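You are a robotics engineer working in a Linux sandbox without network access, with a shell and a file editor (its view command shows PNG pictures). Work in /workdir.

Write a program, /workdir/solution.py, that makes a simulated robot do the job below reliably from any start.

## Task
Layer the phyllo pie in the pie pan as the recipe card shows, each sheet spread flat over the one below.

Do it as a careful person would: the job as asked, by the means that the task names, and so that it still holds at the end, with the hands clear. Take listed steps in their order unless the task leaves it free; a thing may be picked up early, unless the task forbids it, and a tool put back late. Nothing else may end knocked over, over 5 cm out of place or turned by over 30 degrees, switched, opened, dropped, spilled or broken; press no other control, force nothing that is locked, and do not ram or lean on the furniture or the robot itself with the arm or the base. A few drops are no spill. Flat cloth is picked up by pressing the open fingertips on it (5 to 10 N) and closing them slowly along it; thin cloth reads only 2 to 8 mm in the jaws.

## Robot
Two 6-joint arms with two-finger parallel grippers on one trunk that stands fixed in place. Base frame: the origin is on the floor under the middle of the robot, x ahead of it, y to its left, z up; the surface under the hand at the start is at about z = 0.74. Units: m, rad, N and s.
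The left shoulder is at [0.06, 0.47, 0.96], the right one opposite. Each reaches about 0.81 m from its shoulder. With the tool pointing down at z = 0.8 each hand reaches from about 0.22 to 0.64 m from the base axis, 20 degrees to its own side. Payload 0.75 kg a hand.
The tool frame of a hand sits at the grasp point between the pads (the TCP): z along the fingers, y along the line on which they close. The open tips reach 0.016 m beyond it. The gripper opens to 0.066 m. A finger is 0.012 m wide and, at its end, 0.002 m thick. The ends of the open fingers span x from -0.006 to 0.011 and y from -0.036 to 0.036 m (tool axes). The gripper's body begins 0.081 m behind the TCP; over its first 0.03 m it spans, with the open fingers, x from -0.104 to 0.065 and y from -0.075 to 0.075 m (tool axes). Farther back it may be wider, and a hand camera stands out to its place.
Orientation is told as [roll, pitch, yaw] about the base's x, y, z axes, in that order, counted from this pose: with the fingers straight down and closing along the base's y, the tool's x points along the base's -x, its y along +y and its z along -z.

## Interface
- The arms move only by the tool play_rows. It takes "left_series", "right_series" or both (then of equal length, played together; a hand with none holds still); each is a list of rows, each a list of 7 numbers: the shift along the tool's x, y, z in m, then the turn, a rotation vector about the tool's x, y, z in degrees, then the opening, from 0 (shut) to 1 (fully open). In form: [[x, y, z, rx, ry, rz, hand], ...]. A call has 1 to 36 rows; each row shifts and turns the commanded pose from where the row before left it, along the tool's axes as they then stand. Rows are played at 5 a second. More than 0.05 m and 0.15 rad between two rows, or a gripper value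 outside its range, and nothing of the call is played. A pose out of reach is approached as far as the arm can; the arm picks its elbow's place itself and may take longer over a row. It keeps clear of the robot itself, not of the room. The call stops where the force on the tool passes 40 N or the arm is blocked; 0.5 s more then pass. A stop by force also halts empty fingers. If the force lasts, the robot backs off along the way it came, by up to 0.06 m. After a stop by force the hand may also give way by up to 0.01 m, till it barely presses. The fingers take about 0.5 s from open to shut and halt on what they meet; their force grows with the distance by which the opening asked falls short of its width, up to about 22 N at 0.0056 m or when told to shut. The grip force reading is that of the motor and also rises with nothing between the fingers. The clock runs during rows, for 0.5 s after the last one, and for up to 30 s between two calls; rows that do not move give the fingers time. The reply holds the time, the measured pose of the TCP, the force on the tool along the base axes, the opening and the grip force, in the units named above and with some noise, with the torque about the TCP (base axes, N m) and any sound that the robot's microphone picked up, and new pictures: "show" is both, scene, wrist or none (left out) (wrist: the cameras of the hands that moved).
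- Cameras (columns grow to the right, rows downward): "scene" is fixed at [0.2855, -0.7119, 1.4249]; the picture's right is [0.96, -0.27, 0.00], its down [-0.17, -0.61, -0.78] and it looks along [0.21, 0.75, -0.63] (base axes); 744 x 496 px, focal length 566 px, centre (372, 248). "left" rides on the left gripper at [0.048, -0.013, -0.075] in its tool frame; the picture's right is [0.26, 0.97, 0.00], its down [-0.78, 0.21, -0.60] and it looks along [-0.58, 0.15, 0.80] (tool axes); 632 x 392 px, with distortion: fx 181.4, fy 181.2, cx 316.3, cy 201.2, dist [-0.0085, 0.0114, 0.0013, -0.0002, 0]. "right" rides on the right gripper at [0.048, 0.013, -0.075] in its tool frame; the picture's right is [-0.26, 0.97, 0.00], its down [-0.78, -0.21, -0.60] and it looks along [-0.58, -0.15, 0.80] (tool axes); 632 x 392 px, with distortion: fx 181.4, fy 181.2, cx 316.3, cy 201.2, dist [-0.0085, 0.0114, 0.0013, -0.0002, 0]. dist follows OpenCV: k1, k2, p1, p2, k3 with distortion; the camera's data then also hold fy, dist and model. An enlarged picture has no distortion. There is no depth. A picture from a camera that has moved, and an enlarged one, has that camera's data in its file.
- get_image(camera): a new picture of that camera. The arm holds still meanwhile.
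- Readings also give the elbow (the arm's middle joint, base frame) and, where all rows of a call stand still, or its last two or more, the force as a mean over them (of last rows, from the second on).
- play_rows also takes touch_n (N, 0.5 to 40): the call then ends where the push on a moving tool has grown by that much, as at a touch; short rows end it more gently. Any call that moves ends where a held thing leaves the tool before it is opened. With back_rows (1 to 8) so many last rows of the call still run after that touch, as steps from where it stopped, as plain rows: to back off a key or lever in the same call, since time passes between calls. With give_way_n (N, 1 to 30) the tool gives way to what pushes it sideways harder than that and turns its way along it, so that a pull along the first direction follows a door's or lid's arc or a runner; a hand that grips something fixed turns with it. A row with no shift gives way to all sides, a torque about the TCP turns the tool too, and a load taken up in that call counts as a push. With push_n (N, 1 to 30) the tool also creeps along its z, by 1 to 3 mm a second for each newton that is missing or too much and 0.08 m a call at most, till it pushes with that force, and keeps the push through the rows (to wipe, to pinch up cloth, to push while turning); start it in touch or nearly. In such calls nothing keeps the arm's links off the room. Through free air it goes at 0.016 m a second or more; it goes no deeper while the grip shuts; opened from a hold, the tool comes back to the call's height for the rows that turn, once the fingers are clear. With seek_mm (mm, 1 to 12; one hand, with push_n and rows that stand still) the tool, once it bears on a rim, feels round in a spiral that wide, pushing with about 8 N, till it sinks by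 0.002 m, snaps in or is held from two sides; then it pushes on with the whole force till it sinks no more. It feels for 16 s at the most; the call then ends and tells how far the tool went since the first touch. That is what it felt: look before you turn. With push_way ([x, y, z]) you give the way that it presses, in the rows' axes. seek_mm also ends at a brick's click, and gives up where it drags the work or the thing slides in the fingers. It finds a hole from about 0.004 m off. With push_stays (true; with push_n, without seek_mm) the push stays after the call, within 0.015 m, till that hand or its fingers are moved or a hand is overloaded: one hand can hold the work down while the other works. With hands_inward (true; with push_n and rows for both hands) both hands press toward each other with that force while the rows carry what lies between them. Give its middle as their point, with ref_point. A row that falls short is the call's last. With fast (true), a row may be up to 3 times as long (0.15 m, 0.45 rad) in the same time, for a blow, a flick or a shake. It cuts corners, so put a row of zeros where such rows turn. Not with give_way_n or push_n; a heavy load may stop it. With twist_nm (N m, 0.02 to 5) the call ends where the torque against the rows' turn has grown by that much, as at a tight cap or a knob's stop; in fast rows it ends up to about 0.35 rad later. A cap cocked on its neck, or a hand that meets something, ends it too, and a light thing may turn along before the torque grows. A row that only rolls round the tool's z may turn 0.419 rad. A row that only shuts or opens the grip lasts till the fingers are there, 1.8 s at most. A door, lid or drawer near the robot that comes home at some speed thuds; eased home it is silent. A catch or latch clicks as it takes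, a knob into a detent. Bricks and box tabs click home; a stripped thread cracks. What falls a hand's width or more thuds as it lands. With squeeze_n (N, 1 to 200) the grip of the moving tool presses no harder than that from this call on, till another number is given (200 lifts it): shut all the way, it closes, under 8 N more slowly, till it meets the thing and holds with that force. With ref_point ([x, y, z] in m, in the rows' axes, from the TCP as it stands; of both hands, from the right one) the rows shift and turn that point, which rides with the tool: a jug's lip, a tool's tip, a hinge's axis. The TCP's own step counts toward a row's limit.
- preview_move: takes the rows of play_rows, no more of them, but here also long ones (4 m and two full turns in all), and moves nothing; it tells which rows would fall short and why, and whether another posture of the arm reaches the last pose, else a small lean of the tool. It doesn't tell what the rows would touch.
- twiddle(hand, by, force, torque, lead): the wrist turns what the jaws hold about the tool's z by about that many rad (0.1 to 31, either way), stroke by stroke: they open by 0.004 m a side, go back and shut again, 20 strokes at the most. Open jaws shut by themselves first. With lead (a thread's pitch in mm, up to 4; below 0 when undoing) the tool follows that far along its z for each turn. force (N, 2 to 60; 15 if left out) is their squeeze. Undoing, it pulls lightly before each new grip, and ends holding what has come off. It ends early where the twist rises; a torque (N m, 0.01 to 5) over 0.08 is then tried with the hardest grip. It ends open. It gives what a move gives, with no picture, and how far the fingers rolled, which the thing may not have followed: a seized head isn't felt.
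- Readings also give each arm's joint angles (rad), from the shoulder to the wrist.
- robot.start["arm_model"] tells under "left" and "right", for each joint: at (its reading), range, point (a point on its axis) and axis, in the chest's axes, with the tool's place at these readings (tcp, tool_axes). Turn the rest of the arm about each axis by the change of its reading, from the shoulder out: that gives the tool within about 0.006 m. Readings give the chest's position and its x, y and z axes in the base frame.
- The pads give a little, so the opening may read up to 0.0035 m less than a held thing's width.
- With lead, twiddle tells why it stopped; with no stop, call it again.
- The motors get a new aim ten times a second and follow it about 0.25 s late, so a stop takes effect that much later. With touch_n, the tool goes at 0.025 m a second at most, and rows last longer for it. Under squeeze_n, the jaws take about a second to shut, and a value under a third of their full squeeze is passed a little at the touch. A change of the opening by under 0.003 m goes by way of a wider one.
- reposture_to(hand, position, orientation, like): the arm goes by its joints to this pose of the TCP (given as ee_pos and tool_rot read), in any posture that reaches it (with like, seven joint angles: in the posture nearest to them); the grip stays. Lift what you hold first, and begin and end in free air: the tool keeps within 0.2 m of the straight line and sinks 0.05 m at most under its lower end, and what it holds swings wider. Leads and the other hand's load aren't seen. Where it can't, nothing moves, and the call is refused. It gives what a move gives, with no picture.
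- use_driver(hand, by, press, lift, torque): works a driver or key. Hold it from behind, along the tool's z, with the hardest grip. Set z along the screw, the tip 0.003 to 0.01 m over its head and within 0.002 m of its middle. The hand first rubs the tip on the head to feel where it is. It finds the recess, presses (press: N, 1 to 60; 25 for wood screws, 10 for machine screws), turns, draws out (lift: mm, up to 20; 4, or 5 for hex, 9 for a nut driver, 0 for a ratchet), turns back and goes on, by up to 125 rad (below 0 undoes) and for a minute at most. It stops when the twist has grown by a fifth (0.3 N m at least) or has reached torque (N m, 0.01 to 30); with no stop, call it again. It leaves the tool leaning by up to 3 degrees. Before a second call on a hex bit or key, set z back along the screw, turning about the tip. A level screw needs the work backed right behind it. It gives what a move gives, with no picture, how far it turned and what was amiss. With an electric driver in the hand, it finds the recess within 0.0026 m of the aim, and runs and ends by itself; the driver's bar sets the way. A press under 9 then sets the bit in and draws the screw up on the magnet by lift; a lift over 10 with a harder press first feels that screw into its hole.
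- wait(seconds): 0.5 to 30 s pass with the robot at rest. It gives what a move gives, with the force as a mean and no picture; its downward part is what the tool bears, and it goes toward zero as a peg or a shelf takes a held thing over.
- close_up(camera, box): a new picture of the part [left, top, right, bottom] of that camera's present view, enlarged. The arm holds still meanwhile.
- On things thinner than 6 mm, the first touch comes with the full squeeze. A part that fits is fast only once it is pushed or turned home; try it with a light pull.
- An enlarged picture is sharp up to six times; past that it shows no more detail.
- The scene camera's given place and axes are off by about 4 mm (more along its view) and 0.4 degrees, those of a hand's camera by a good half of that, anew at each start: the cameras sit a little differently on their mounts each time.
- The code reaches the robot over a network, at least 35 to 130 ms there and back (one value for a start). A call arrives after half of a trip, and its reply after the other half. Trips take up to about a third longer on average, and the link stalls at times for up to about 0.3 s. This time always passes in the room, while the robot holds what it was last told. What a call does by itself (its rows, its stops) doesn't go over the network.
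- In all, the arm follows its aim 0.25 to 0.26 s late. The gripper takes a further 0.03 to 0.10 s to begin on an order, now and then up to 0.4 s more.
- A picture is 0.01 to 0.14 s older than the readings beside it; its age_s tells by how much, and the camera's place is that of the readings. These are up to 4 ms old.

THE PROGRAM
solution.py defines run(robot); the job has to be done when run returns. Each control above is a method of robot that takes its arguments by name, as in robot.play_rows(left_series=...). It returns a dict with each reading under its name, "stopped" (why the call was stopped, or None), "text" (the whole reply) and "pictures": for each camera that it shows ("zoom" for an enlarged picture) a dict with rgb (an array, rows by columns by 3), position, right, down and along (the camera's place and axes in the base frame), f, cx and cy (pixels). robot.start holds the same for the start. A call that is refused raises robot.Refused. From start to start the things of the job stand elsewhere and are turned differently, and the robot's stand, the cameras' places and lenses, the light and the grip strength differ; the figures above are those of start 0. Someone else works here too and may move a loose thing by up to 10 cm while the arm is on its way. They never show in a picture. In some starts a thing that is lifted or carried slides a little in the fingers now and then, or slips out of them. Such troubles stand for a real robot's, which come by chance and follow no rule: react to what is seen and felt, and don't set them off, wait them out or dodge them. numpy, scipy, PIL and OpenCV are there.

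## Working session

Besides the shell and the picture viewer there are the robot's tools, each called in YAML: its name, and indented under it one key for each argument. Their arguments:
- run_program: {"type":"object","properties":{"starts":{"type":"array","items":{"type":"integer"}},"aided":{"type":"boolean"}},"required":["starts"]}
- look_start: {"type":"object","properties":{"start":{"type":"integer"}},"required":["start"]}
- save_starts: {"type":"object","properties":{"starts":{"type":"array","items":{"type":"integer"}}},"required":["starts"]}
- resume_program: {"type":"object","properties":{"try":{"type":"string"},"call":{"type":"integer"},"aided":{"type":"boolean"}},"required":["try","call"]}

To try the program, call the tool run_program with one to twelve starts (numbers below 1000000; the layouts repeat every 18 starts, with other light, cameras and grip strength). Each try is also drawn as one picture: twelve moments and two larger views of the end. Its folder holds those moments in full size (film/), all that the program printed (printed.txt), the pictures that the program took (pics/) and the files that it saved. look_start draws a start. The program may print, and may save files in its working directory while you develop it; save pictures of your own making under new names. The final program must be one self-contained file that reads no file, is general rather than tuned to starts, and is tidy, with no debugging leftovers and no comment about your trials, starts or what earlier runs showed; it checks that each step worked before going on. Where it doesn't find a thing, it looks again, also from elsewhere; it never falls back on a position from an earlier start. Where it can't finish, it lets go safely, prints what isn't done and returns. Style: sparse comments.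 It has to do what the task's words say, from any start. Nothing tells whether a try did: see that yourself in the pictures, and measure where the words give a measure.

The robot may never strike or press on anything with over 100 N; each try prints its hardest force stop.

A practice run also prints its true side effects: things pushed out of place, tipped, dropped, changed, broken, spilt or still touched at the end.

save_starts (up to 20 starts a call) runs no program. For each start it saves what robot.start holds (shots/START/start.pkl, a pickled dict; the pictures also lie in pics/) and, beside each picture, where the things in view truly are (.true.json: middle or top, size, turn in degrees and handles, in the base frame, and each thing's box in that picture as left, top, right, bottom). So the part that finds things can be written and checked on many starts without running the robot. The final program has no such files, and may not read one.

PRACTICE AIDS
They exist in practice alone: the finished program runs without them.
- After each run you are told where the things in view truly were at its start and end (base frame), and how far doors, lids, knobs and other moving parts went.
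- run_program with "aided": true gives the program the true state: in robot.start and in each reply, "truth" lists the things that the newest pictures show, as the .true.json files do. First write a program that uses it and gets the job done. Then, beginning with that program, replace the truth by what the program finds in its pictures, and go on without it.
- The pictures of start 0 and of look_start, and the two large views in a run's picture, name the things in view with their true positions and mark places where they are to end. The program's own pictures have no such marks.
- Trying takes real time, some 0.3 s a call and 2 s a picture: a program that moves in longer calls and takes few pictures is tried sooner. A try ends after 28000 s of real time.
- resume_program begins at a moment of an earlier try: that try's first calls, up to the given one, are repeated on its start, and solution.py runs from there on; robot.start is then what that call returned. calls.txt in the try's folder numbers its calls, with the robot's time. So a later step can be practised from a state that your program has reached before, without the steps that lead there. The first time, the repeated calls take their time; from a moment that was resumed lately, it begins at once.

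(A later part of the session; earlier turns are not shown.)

View /tmp/m.png

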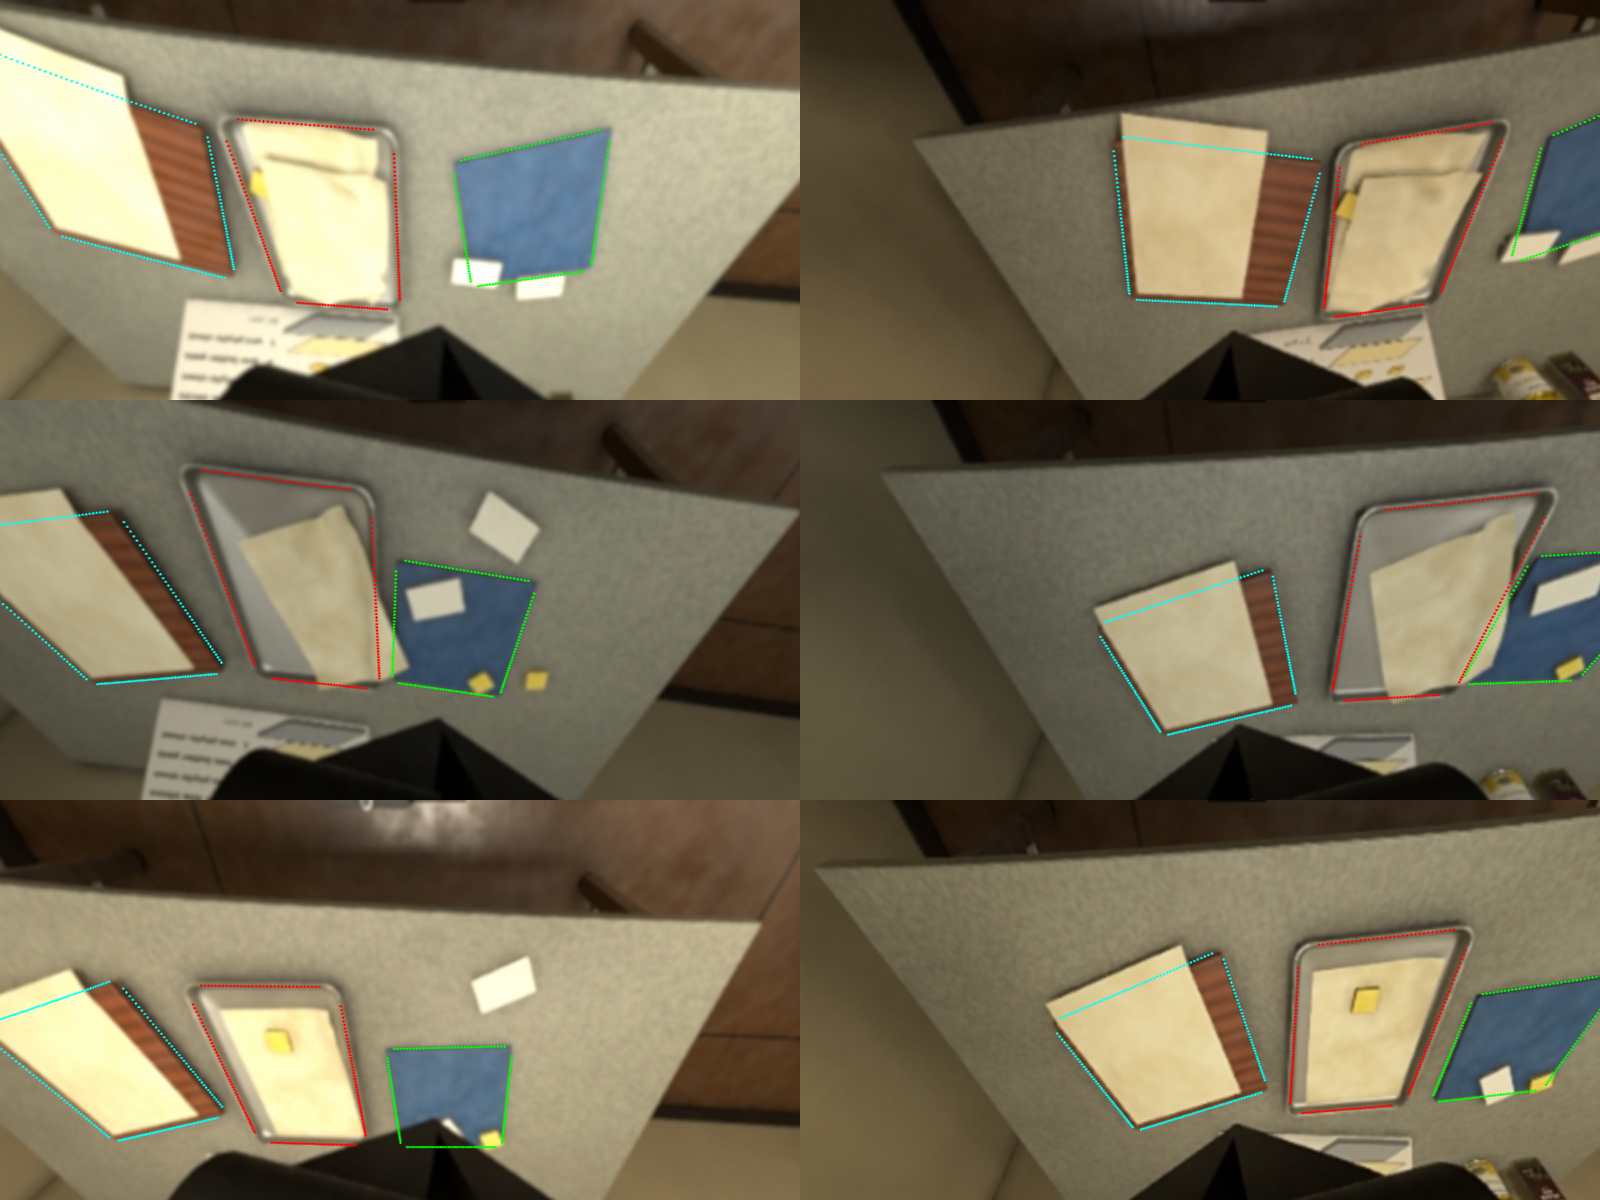

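```bash
cd /workdir && cat src/a_core.py
```

```text
"""Layers the phyllo pie: each sheet is taken by a corner and drawn into the pan."""
from collections import namedtuple
from itertools import permutations, product

import cv2
import numpy as np
from scipy.interpolate import PchipInterpolator
from scipy.ndimage import gaussian_filter1d, maximum_filter, maximum_filter1d, minimum_filter1d
from scipy.optimize import least_squares
from scipy.spatial.transform import Rotation

rad, norm = np.radians, np.linalg.norm
UP = np.array([0., 0., 1.])
POINT_DOWN = np.diag([-1., 1., -1.])

TABLE, RIM, PAN_FLOOR, BOARD_TOP = 0.74, 0.764, 0.744, 0.77
PAN, BOARD, SHEET = (0.29, 0.225), (0.23, 0.27), (0.242, 0.178)
SIZES = {'pan': (0.284, 0.219, RIM - TABLE), 'board': (*BOARD, 0.015), 'sheet': (*SHEET, 0.001), 'mat': (0.2, 0.2, 0.008),
         'butter': (0.034, 0.034, 0.010), 'feta': (0.078, 0.046, 0.011)}
RECIPE = ('sheet', 'butter', 'sheet', 'feta', 'sheet')

SHOULDER = {'left': np.array([0.06, 0.47, 0.96]), 'right': np.array([0.06, -0.47, 0.96])}
SIDE = {'left': 1, 'right': -1}
UPPER_ARM, FOREARM, WRIST, ELBOW_SET = 0.3059, 0.300, 0.1997, 0.197
JAW, TIP = 0.066, 0.016
STAND_FRONT, STAND_TOP = 0.172, 0.83


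# ---------------------------------------------------------------- geometry

def turn(vector):
    return Rotation.from_rotvec(vector).as_matrix()


def turn_of(R):
    return Rotation.from_matrix(R).as_rotvec()


def yawed(angle):
    return turn(angle * UP)


def unit(v):
    return v / norm(v, axis=-1, keepdims=True)


def dot(a, b):
    return (a * b).sum(-1)


def wrap(angle, period=2 * np.pi):
    return (angle + period / 2) % period - period / 2


def pointing(azimuth, pitch=0.):
    azimuth, pitch = np.broadcast_arrays(azimuth, pitch)
    return np.stack([np.cos(pitch) * np.cos(azimuth), np.cos(pitch) * np.sin(azimuth), -np.sin(pitch)], -1)


def frame(z, y):
    """Tool axes with this z, closing as nearly as possible along y."""
    y = unit(y - z * dot(y, z)[..., None])
    return np.stack([np.cross(y, z), y, z], -1)


def facing(azimuth, pitch):
    """Tool axes with the fingertips level with each other."""
    return frame(pointing(azimuth, pitch), pointing(np.asarray(azimuth) + np.pi / 2))


def place(pose, points, z=0.):
    """Points given in the frame of a thing at pose (x, y, yaw), in the base frame."""
    points = np.asarray(points, float)
    if points.shape[-1] == 2:
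        points = np.concatenate([points, np.zeros_like(points[..., :1])], -1)
    return points @ yawed(pose[2]).T + [pose[0], pose[1], z]


def local(pose, points):
    return (points - np.array([pose[0], pose[1], 0.])) @ yawed(pose[2])


def carried(pose, old, new):
    """Where a thing at pose gets to by the motion that takes old to new."""
    return np.r_[place(new, local(old, pose))[:2], pose[2] + new[2] - old[2]]


def within(pose, size, points, margin=0.):
    q = np.abs(local(pose, points))
    return (q[..., 0] < size[0] / 2 + margin) & (q[..., 1] < size[1] / 2 + margin)


def joints(side, p, R):
    """Joint angles (shoulder to wrist) and the wrist's distance from the shoulder."""
    d = p - WRIST * R[..., 2] - SHOULDER[side]
    far = norm(d, axis=-1)
    r = np.clip(far, 0.05, UPPER_ARM + FOREARM - 1e-4)
    azimuth, polar = np.arctan2(d[..., 1], d[..., 0]), np.arccos(d[..., 2] / far)
    upper = polar - np.arccos((UPPER_ARM ** 2 + r * r - FOREARM ** 2) / (2 * UPPER_ARM * r))
    fore = polar + np.arccos((FOREARM ** 2 + r * r - UPPER_ARM ** 2) / (2 * FOREARM * r))
    M = np.swapaxes(facing(azimuth, fore - np.pi / 2), -1, -2) @ R
    s, q2 = -SIDE[side], upper - ELBOW_SET
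    return np.stack([s * azimuth, q2, fore - q2, s * np.arctan2(M[..., 1, 2], M[..., 0, 2]),
                     np.arccos(np.clip(M[..., 2, 2], -1, 1)), s * np.arctan2(M[..., 2, 1], -M[..., 2, 0])], -1), far


def strain(side, p, R):
    """How far a pose lies beyond the arm's comfortable range; zero inside it."""
    q, far = joints(side, p, R)
    q = np.degrees(q)
    over = [(far - 0.592) / 0.005, (0.2 - far) / 0.01, (q[..., 1] - 66) / 3, (12 - q[..., 4]) / 4,
            (q[..., 4] - 119) / 3, (abs(q[..., 3]) - 150) / 8, (abs(q[..., 5]) - 160) / 5]
    return np.clip(over, 0, None).sum(0)


def reachable(side, p, R, limit=0.598):
    d = p - WRIST * R[:, 2] - SHOULDER[side]
    bend = np.arccos(d[2] / norm(d)) - ELBOW_SET - rad(68.5)
    limit = min(limit, (UPPER_ARM + FOREARM) * np.cos(max(bend, 0.)))
    return p - unit(d) * max(0., norm(d) - limit)


def shell(*spans):
    axes = [np.linspace(a, b, int((b - a) / 0.018) + 2) for a, b in spans]
    grid = np.stack(np.meshgrid(*axes), -1).reshape(-1, 3)
    return grid[((grid == grid.min(0)) | (grid == grid.max(0))).any(1)]


PALM = np.vstack([shell((-.02, .02), (-.075, .075), (-.1, -.071)), shell((.03, .064), (-.024, .024), (-.094, -.071)),
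                  shell((-.116, -.03), (-.025, .025), (-.138, -.093)), shell((-.03, .03), (-.03, .03), (-.22, -.1))])


def hand_points(width):
    fingers = [(a * min(.006 + .33 * t, .027), b * (width / 2 + c * min(.002 + .42 * t, .026)), TIP - t)
               for t in np.linspace(0, .085, 11) for a in (-1, 1) for b in (-1, 1) for c in (0, 1)]
    return np.vstack([PALM, fingers])


# ---------------------------------------------------------------- arms

class Arm:
    """Moves one hand through poses, making up for the sag and friction of its joints."""

    def __init__(self, robot, side):
        self.robot, self.side, self.reply = robot, side, robot.start
        self.opening = min(1., self.width / JAW)
        self.shift, self.twist, self.white = np.zeros(3), np.eye(3), None
        self.resync()

    @property
    def width(self):
        return self.reply[self.side + '_width']

    def reading(self):
        R = Rotation.from_euler('xyz', self.reply[self.side + '_tool_rot']).as_matrix() @ POINT_DOWN
        return np.array(self.reply[self.side + '_ee_pos'], float), R

    def pose(self):
        p, R = self.reading()
        return p + self.shift, R @ self.twist

    def true_goal(self):
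        return self.goal[0] + self.shift, self.goal[1] @ self.twist

    def resync(self):
        self.goal = self.command = self.reading()
        self.lift, self.trim = np.zeros(2), np.zeros(3)

    def aim(self, p, R, before, lift):
        q = joints(self.side, p, R)[0]
        shoulder, azimuth = SHOULDER[self.side], -SIDE[self.side] * q[0]
        out, axis = pointing(azimuth), pointing(azimuth - np.pi / 2)
        elbow = shoulder + UPPER_ARM * pointing(azimuth, q[1] + ELBOW_SET - np.pi / 2)
        weight = p - 0.1 * R[:, 2]
        sag = rad([3.5 * (weight - shoulder) @ out, 3.8 * (weight - elbow) @ out]).clip(1e-3)
        lift = np.clip(lift - 8 * (q - before)[1:3] / sag, 0, 1)
        for centre, angle in ((elbow, lift[1] * sag[1]), (shoulder, lift[0] * sag[0])):
            T = turn(angle * axis)
            p, R = centre + T @ (p - centre), T @ R
        return reachable(self.side, p + self.trim, R, 0.601), R, q, lift

    def rows(self, path, step, swing):
        (p, R), (pc, Rc), opening, lift = self.goal, self.command, self.opening, self.lift
        q, out = joints(self.side, p, R)[0], []
        for p1, R1, *rest in path:
            R1 = R1 @ self.twist.T
            p1 = reachable(self.side, p1 - self.shift, R1)
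            opening1, change = rest[0] if rest else opening, turn_of(R.T @ R1)
            count = int(np.ceil(max(norm(p1 - p) / step, norm(change) / swing, abs(opening1 - opening) / 0.2, 1)))
            for t in np.arange(1, count + 1) / count:
                Rg = R @ turn(change * t)
                pg = reachable(self.side, p + (p1 - p) * t, Rg)
                grip = float(np.clip(opening + (opening1 - opening) * t, 0, 1))
                pn, Rn, q, lift = self.aim(pg, Rg, q, lift)
                d, r = pn - pc, turn_of(Rc.T @ Rn)
                parts = int(np.ceil(max(norm(d) / 0.048, norm(r) / 0.145, 1e-9)))
                for _ in range(parts):
                    row = [float(x) for x in (*(Rc.T @ d / parts), *np.degrees(r / parts), grip)]
                    pc, Rc = pc + d / parts, Rc @ turn(r / parts)
                    out.append((row, (pg, Rg), (pc, Rc), lift))
            p, R, opening = p1, R1, opening1
        return out

    def play(self, rows, **options):
        self.reply = self.robot.play_rows(**{self.side + '_series': rows}, **options)

    def move(self, path, step=0.025, swing=0.11, learn=0., **options):
        """Follows (position, axes[, opening]) poses; False where the hand did not get through."""
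        rows = self.rows(path, step, swing)
        for i in range(0, len(rows), 36):
            part = rows[i:i + 36]
            self.play([r[0] for r in part], **options)
            row, self.goal, self.command, self.lift = part[-1]
            self.opening = row[6]
            miss = self.reading()[0] - self.goal[0]
            if self.reply['stopped'] or norm(miss) > 0.035 or 'out of reach' in self.reply['text']:
                self.resync()
                return False
        if learn and norm(miss) < 0.015:
            trim = self.trim - learn * miss
            self.trim = trim * min(1., 0.012 / max(norm(trim), 1e-9))
        return True

    def grip(self, opening, rows=3, **options):
        self.opening = float(opening)
        self.play([[0.] * 6 + [self.opening]] * rows, **options)

    def jump(self, p, R):
        """Goes through free air by the joints."""
        self.shift, self.twist = np.zeros(3), np.eye(3)
        p = reachable(self.side, p, R)
        like = np.insert(joints(self.side, p, R)[0], 2, 0.)
        orientation = Rotation.from_matrix(R @ POINT_DOWN).as_euler('xyz')
        self.reply = self.robot.reposture_to(hand=self.side, position=p.tolist(), orientation=orientation.tolist(),
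                                             like=like.tolist())
        self.resync()
        if self.reply['stopped']:
            return False
        self.goal = self.command = (p, R)
        return True
```

```bash
cd /workdir && cat src/b_see.py
```

```text
# ---------------------------------------------------------------- seeing

# The fingers' silhouettes in the left camera, in focal lengths from the picture's centre.
SHUT_FINGERS = [[(-1.2, 1.2), (-.68, .35), (-.6, 0), (-.47, -.16), (-.3, -.13), (.03, -.23), (.52, .05), (.8, .08),
                 (.93, .38), (1.2, 1.2)]]
OPEN_FINGERS = [[(-1.8, -.38), (-1.1, -.27), (-.31, -.3), (-.3, -.22), (-.95, 1.2), (-1.8, 1.2)],
                [(.29, -.04), (.33, -.14), (1., .2), (1.4, .25), (1.8, .5), (1.8, 1.2), (.5, 1.2)]]


def sample(image, uv):
    uv = np.float32(uv - 0.5)
    flat = uv.reshape(-1, uv.shape[-2], 2)
    return cv2.remap(image, flat, None, cv2.INTER_LINEAR).reshape(uv.shape[:-1] + image.shape[2:])


def ramp(value, low, high):
    return np.clip((value - low) / (high - low), 0, 1)


def hues(rgb):
    """Brightness, redness and yellowness of colours given relative to the table's."""
    r, g, b = np.moveaxis(rgb + 0.04, -1, 0)
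    return g - 0.04, np.log(r / g), np.log(g / b)


def likeness(kind, rgb):
    light, red, yellow = hues(rgb)
    if kind == 'sheet':
        return ramp(light, 1.1, 1.3) * ramp(yellow, 0.03, 0.08) * ramp(yellow, 0.38, 0.28)
    if kind == 'board':
        return ramp(red, 0.12, 0.24) * ramp(yellow, 0.6, 0.45)
    if kind == 'mat':
        return ramp(red + yellow, -0.2, -0.45)
    if kind == 'butter':
        return ramp(yellow, 0.13, 0.25) * ramp(red, 0.35, 0.25) * ramp(light, 0.3, 0.5)
    return ramp(light, 1.1, 1.45) * ramp(yellow, 0.13, 0.07)


class View:
    """A picture, with a correction (turn about the TCP, then shift) of its camera's given place."""

    def __init__(self, picture, arm):
        self.picture, self.arm = picture, arm
        self.rgb = cv2.GaussianBlur(np.asarray(picture['rgb'], np.float32), (0, 0), 0.6)
        self.position = np.array(picture['position'], float)
        self.axes = np.array([picture[k] for k in ('right', 'down', 'along')], float)
        self.focal = np.array([picture['f'], picture.get('fy', picture['f'])])
        self.centre = np.array([picture['cx'], picture['cy']])
        self.pivot, self.tool = arm.reading()
        self.guess = np.r_[self.tool @ turn_of(arm.twist), 0, 0, 0]
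        self.fix, self.doubt = self.guess + np.r_[0, 0, 0, arm.shift], np.repeat([0.04, 0.004], 3)
        free = np.ones(self.rgb.shape[:2], np.uint8)
        for finger in (SHUT_FINGERS if arm.width < 0.01 else OPEN_FINGERS):
            cv2.fillPoly(free, [np.int32(np.array(finger) * (SIDE[arm.side], 1) * self.focal + self.centre)], 0)
        self.supports = None
        self.free = cv2.erode(free, np.ones((7, 7)), borderValue=0).astype(np.float32)
        if arm.white is None:
            rgb, seen = self.look_at(place((0.48, 0, 0), square(0.45, 0.01)[27:63], TABLE), 1.)
            arm.white = np.median(rgb[seen], 0)

    def eye(self, fix=None):
        fix = self.fix if fix is None else fix
        T = turn(fix[:3])
        return self.pivot + fix[3:] + T @ (self.position - self.pivot), self.axes @ T.T

    def project(self, points, fix=None):
        position, axes = self.eye(fix)
        d = (points - position) @ axes.T
        xy = d[..., :2] / np.maximum(d[..., 2:], 0.3 * norm(d, axis=-1, keepdims=True))
        k1, k2, p1, p2, k3 = self.picture.get('dist', (0,) * 5)
        x, y, r = xy[..., 0], xy[..., 1], dot(xy, xy)
        s = 1 + r * (k1 + r * (k2 + r * k3))
        bent = np.stack([x * s + 2 * p1 * x * y + p2 * (r + 2 * x * x),
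                         y * s + p1 * (r + 2 * y * y) + 2 * p2 * x * y], -1)
        return bent * self.focal + self.centre

    def colours(self, uv, white=None):
        return sample(self.rgb, uv) / (self.arm.white if white is None else white), sample(self.free, uv) > 0.99

    def look_at(self, points, white=None):
        """Colours at these points and whether they are in sight."""
        return self.colours(self.project(points), white)

    def correct_arm(self):
        self.arm.twist, self.arm.shift = turn(self.tool.T @ self.fix[:3]), self.fix[3:].copy()


class Shape:
    """A flat rectangular thing at pose (x, y, yaw), lying on another shape or on the table."""

    def __init__(self, kind, pose, on=None):
        self.kind, self.on, self.pose = kind, on, np.array(pose, float)
        self.size, self.thickness = np.array(SIZES[kind][:2]), SIZES[kind][2]
        self.guess, self.doubt = self.pose.copy(), np.array([0.05, 0.05, 0.3])

    def outline(self, spacing=0.005):
        points, normals = [], []
        margin = {'pan': 0.025, 'board': 0.012, 'mat': 0.012}.get(self.kind, 0.004)
        for axis in (0, 1):
            half = self.size[1 - axis] / 2 - margin
            along = np.linspace(-half, half, max(int(2 * half / spacing), 10))
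            for normal in (np.eye(2)[axis], -np.eye(2)[axis]):
                points.append(normal * self.size / 2 + np.outer(along, np.eye(2)[1 - axis]))
                normals.append(np.tile(normal, (len(along), 1)))
        return np.vstack(points), np.vstack(normals)

    def underside(self, P):
        """Heights of the thing's underside at these points."""
        flat = np.zeros(P.shape[:-1])
        if self.on is None:
            return flat + (BOARD_TOP - self.thickness if self.kind == 'board' else TABLE)
        if self.on.kind == 'pan':
            return flat + PAN_FLOOR + 0.002
        top, beyond = self.on.underside(P) + self.on.thickness, self.on.beyond
        if self.kind == 'sheet':
            return np.maximum(top - 13 * beyond(P).max(-1).clip(0) ** 2, TABLE)
        middle = beyond(place(self.pose, (0, 0)))
        corners = beyond(place(self.pose, self.size / 2 * [(1, 1), (1, -1), (-1, 1), (-1, -1)]))
        if corners.min(0).max() > -0.002:
            return flat + TABLE
        edge, tipped = middle.argmax(), ramp(middle.max(), -0.002, 0.004)
        return top - tipped * self.on.thickness * beyond(P)[..., edge] / max(corners[:, edge].max(), 0.01)

    def beyond(self, P):
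        return abs(local(self.pose, P)[..., :2]) - self.size / 2

    def rim(self, eye):
        """Points of the outline as seen from eye, in the thing's own frame, and their outward normals."""
        points, normals = self.outline()
        P = place(self.pose, points)
        side_shows = dot(place((0, 0, self.pose[2]), normals), eye - P) > 0
        return np.c_[points, self.underside(P) + self.thickness * ~(side_shows & (self.kind in SOLID_COLOURED))], normals


SOLID_COLOURED, FILLINGS = ('board', 'mat', 'butter'), ('butter', 'feta')


def wall_shows(P, outward, eye):
    return dot(outward, eye - P) < 0.2 * (eye[2] - RIM)


def edge_strength(kind, rgb):
    """How much each place along outward colour profiles looks like that thing's edge."""
    light, red, yellow = hues(rgb)
    if kind == 'pan':
        return 5 * gaussian_filter1d(light, 1.5, order=1) * ramp(gaussian_filter1d(light, 1.5), 1.1, 0.9)
    light = light / (light.mean(-1, keepdims=True) + 0.1)
    tint = {'board': red, 'mat': -(red + yellow) / 2, 'butter': yellow / 2}.get(kind, light)
    return -5 * gaussian_filter1d(tint, 2., order=1)


def match(view, shape, covers, reach):
    """Finds the shape's edges within reach pixels of where they are expected."""
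    eye = view.eye()[0]
    points, normals = shape.rim(eye)
    P, normals = place(shape.pose, points), place((0, 0, shape.pose[2]), normals)
    uv = view.project(P)
    along = view.project(P + 1e-3 * np.cross(UP, normals)) - uv
    across = unit(along[:, ::-1] * (1, -1) + 1e-9)
    across *= np.sign(dot(across, view.project(P + 1e-3 * normals) - uv))[:, None]
    offsets = np.arange(-reach - 2, reach + 2.1, 0.5)
    rgb, seen = view.colours(uv[:, None] + offsets[:, None] * across[:, None])
    seen = minimum_filter1d(seen, 7)
    shown = seen[:, len(offsets) // 2] & (norm(along, axis=1) > 0.1) & (unit(eye - P)[:, 2] > 0.35)
    if shape.kind == 'pan':
        dough = likeness('sheet', rgb[:, len(offsets) // 2 - 4:len(offsets) // 2 + 1]).mean(1)
        shown &= wall_shows(P, normals, eye) & (dough < 0.4)
    if shape.kind == 'sheet':
        shown &= points[:, 1] > -SHEET[1] / 2 + 1e-3
    for cover in covers:
        through = P + (eye - P) * ((cover.underside(P) - P[:, 2]) / (eye[2] - P[:, 2]))[:, None]
        shown &= cover.beyond(through).max(-1) > 0.003
    strength = edge_strength(shape.kind, rgb) * seen
    best = 4 + (strength * np.exp(-0.5 * (offsets / (1.5 * reach)) ** 2))[:, 4:-4].argmax(1)
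    low, peak, high = (strength[np.arange(len(best)), best + i] for i in (-1, 0, 1))
    found = shown & (peak > 0.05) & (peak >= np.maximum(low, high))
    offset = offsets[best] + 0.25 * (high - low) / np.maximum(2 * peak - low - high, 1e-6)
    tolerance = np.maximum(2, 0.002 * view.focal[0] / norm(P - eye, axis=1))
    return points[found], across[found], (dot(uv, across) + offset)[found], tolerance[found], shown.sum()


def fit(views, shapes, reaches):
    """Adjusts cameras and shapes until the outlines lie on the pictures' edges; notes each shape's support."""
    parts = views + shapes
    guess, doubt = (np.concatenate([getattr(part, k) for part in parts]) for k in ('guess', 'doubt'))
    x = (np.concatenate([v.fix for v in views] + [s.pose for s in shapes]) - guess) / doubt

    def unpack(x):
        fixes, poses = np.split(guess + x * doubt, [6 * len(views)])
        return fixes.reshape(-1, 6), poses.reshape(-1, 3)

    def misses(x):
        fixes, poses = unpack(x)
        return [dot(views[i].project(place(poses[j], points), fixes[i]), across) - target
                for i, j, points, across, target, *_ in matches]

    for reach in reaches:
        matches = [(i, j, *match(view, shape, [s for s in shapes if s.on is shape],
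                                 reach if view.supports is None else min(reach, 4)))
                   for i, view in enumerate(views) for j, shape in enumerate(shapes)
                   if view is views[-1] or shape.kind not in FILLINGS]
        for scale in np.maximum(0.7, reach * np.array([0.5, 0.25, 0.12])):
            weight = 0.3 / np.sqrt(1 + (np.concatenate(misses(x)) / scale) ** 2)
            x = least_squares(lambda y: np.r_[weight * np.concatenate(misses(y)), y], x, max_nfev=2).x
        for view, fix in zip(views, unpack(x)[0]):
            view.fix = fix
        for shape, pose in zip(shapes, unpack(x)[1]):
            shape.pose = pose
    hits, shown = np.zeros((2, len(views), len(shapes)))
    for (i, j, *_, tolerance, count), miss in zip(matches, misses(x)):
        hits[i, j], shown[i, j] = (abs(miss) < tolerance).sum(), count
    for view, supports in zip(views, hits / (shown + 5)):
        view.supports = supports
    for shape, support in zip(shapes, hits.sum(0) / (shown.sum(0) + 5)):
        shape.support = support


def square(half, cell):
    steps = np.arange(-half, half, cell) + cell / 2
    return np.stack(np.meshgrid(steps, steps, indexing='ij'), -1)


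def mean_over(image, size, cell):
    return cv2.blur(np.float32(image), tuple(int(s / cell / 2) * 2 + 1 for s in size[::-1]),
                    borderType=cv2.BORDER_REPLICATE)


def patch_score(views, kind, P, cell):
    """How well a rectangle around each point has the thing's colour while its surroundings do not."""
    size, scores = np.array(SIZES[kind][:2]), []
    outer = size + size[1] / 3
    share = size.prod() / outer.prod()
    for view in views:
        rgb, seen = view.look_at(P)
        mask, sure = likeness(kind, rgb) * seen, 1.
        if kind == 'board':
            mask, sure = np.maximum(mask, likeness('sheet', rgb)), ramp(mean_over(mask, size, cell), -0.02, 0.03)
        mask = np.where(seen, mask, 0.4)
        inside = mean_over(mask, size, cell)
        scores.append(sure * (inside - 0.7 * (mean_over(mask, outer, cell) - share * inside) / (1 - share)))
    return np.max(scores, 0)


def outline_score(views, kind, P, cell):
    """How well all four edges of the thing show around each point."""
    sights, size, total = [(view.eye()[0], *view.look_at(P)) for view in views], SIZES[kind], 1.
    for axis, sign in product((0, 1), (1, -1)):
        edges, weights = 0.03, 0.1
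        for eye, rgb, seen in sights:
            light, red, yellow = hues(rgb)
            seen = minimum_filter1d(seen, 5, axis)
            if kind == 'pan':
                inside = np.roll(light, 2 * sign, axis)
                edge = ramp(light / (inside + 0.01), 1.05, 1.25) * ramp(inside, 1., 0.8) * (abs(red + yellow) < 0.25)
                edge = maximum_filter1d(edge, 3, axis)
                seen &= wall_shows(P, sign * unit(P.take(1, axis) - P.take(0, axis))[0], eye)
                seen &= np.roll(likeness('sheet', rgb), sign, axis) < 0.5
            else:
                tint = yellow if kind == 'butter' else np.log(light + 0.05) * (yellow < 0.2) - 3 * (yellow >= 0.2)
                edge = sum(share * ramp(np.roll(tint, k * sign, axis) - np.roll(tint, -k * sign, axis), 0.05, 0.35)
                           for k, share in ((3, 0.7), (1, 0.3)))
            edges, weights = edges + edge * seen, weights + seen
        line = mean_over(edges / weights, np.roll((cell, 0.8 * size[1 - axis]), axis), cell)
        total = total * np.roll(line, -sign * round(size[axis] / 2 / cell), axis).clip(0.02)
    return total ** 0.25


def search(score_of, views, kind, z, centre, distance, cell, yaws, avoid=()):
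    """Places within that distance of centre where a thing of this kind seems to lie, as (score, pose), best first."""
    found, (length, width, _) = [], SIZES[kind]
    grid = square(distance + length / 2 + 0.015, cell)
    for yaw in yaws:
        P = place((*centre[:2], yaw), grid, z)
        score = score_of(views, kind, P, cell)
        score[(P[..., 0] < 0.22) | (P[..., 0] > 0.76) | (norm(grid, axis=-1) > distance)] = 0
        for shape in avoid:
            score[shape.beyond(P).max(-1) < 0.3 * width] = 0
        peaks = np.argwhere((score == maximum_filter(score, 9)) & (score > 0.25))
        found += [(float(score[i, j]), np.r_[P[i, j, :2], yaw]) for i, j in peaks]
    best = []
    for score, pose in sorted(found, key=lambda f: -f[0]):
        if all(norm(pose[:2] - other[:2]) > 0.9 * width for _, other in best):
            best.append((score, pose))
    return best


def fan(middle, half, step):
    return middle + rad(np.arange(-half, half + 1, step))


def find_room(views, before=None):
    """Board, mat and pan, with the cameras' places corrected on them; None if one is not seen.

    The pan is first sought where it stood before, as dough may hide much of it."""
    found = [search(patch_score, views, 'board', BOARD_TOP, (0.48, -0.22), 0.3, 0.006, fan(0, 36, 6)),
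             search(patch_score, views, 'mat', TABLE, (0.48, 0.3), 0.3, 0.006, fan(0, 42, 6))]
    if not all(found):
        return None
    board, mat = (Shape(kind, best[0][1]) for kind, best in zip(('board', 'mat'), found))
    fit(views, [board, mat], (25, 14, 8, 4))
    tries = [((0.48, 0.05, 0), 0.27, 21, 0.42)]
    if before:
        tries.insert(0, (carried(before[2].pose, before[0].pose, board.pose), 0.02, 3, 0.36))
    for centre, distance, turned, enough in tries:
        pans = search(outline_score, views, 'pan', RIM, centre, distance, 0.003, fan(centre[2], turned, 3), [board, mat])
        if pans and pans[0][0] > enough:
            break
    else:
        return None
    shapes = [board, mat, Shape('pan', pans[0][1])]
    for shape, old in zip(shapes, before or ()):
        if norm((shape.pose - old.pose)[:2]) < 0.03:
            shape.guess[:2], shape.doubt[:2] = old.pose[:2], 0.005
    fit(views, shapes, (4, 4, 3))
    if min(shape.support for shape in shapes) > 0.3 and min(view.supports.max() for view in views) > 0.6:
        return shapes


def coverage(views, kind, P):
    """How much each of these points looks like that kind of thing; nan where no camera sees it."""
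    sights = [view.look_at(P) for view in views]
    count = sum(seen.astype(float) for _, seen in sights)
    return sum(likeness(kind, rgb) * seen for rgb, seen in sights) / np.where(count, count, np.nan)


def find_top_sheet(views, board):
    """The uppermost sheet of the shingled pile, which is the leftmost."""
    grid = square(0.16, 0.002)[50:110]
    covered = np.nan_to_num(coverage(views[-1:], 'sheet', place(board.pose, grid, BOARD_TOP))).mean(0) > 0.5
    if covered.sum() * 0.002 < 0.7 * SHEET[1]:
        return None
    middle = place(board.pose, (-0.019, grid[0, covered, 1].max() - SHEET[1] / 2))
    return Shape('sheet', (*middle[:2], board.pose[2]), board)


def filling_near(view, kind, centre, distance):
    """The (score, pose) of a filling of this kind within that distance of centre."""
    found = search(outline_score, [view], kind, TABLE + 0.013, centre, distance, 0.0015,
                   fan(0, 42 if kind == 'butter' else 87, 6))
    return found[0] if found and found[0][0] > 0.45 else None


def find_fillings(view, kind, mat, avoid):
    """Fillings of this kind on the mat or the table, surest first."""
    rough = search(patch_score, [view], kind, TABLE + 0.013, (0.48, 0.3), 0.38, 0.004, rad((0, 45, 90, 135)), avoid)
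    found = filter(None, (filling_near(view, kind, pose, 0.025) for _, pose in rough[:8]))
    fillings = []
    for _, pose in sorted(found, key=lambda f: -f[0]):
        if all(norm(pose[:2] - other.pose[:2]) > 0.03 for other in fillings):
            fillings.append(Shape(kind, pose, mat))
    return fillings


def stands_out(views, kind, pose, z):
    """How much yellower (butter) or whiter (feta) than the dough around it the place near pose is."""
    best = 0.
    for view in views:
        rgb, seen = view.look_at(place(pose, square(0.08, 0.002), z))
        tint = hues(rgb)[2]
        dough = seen & (hues(rgb)[0] > 1.1)
        if dough.mean() > 0.5:
            tint = np.where(dough, tint - np.median(tint[dough]), 0) * (1 if kind == 'butter' else -1)
            best = max(best, mean_over(tint, 0.7 * np.array(SIZES[kind][:2]), 0.002)[28:52, 28:52].max())
    return best
```

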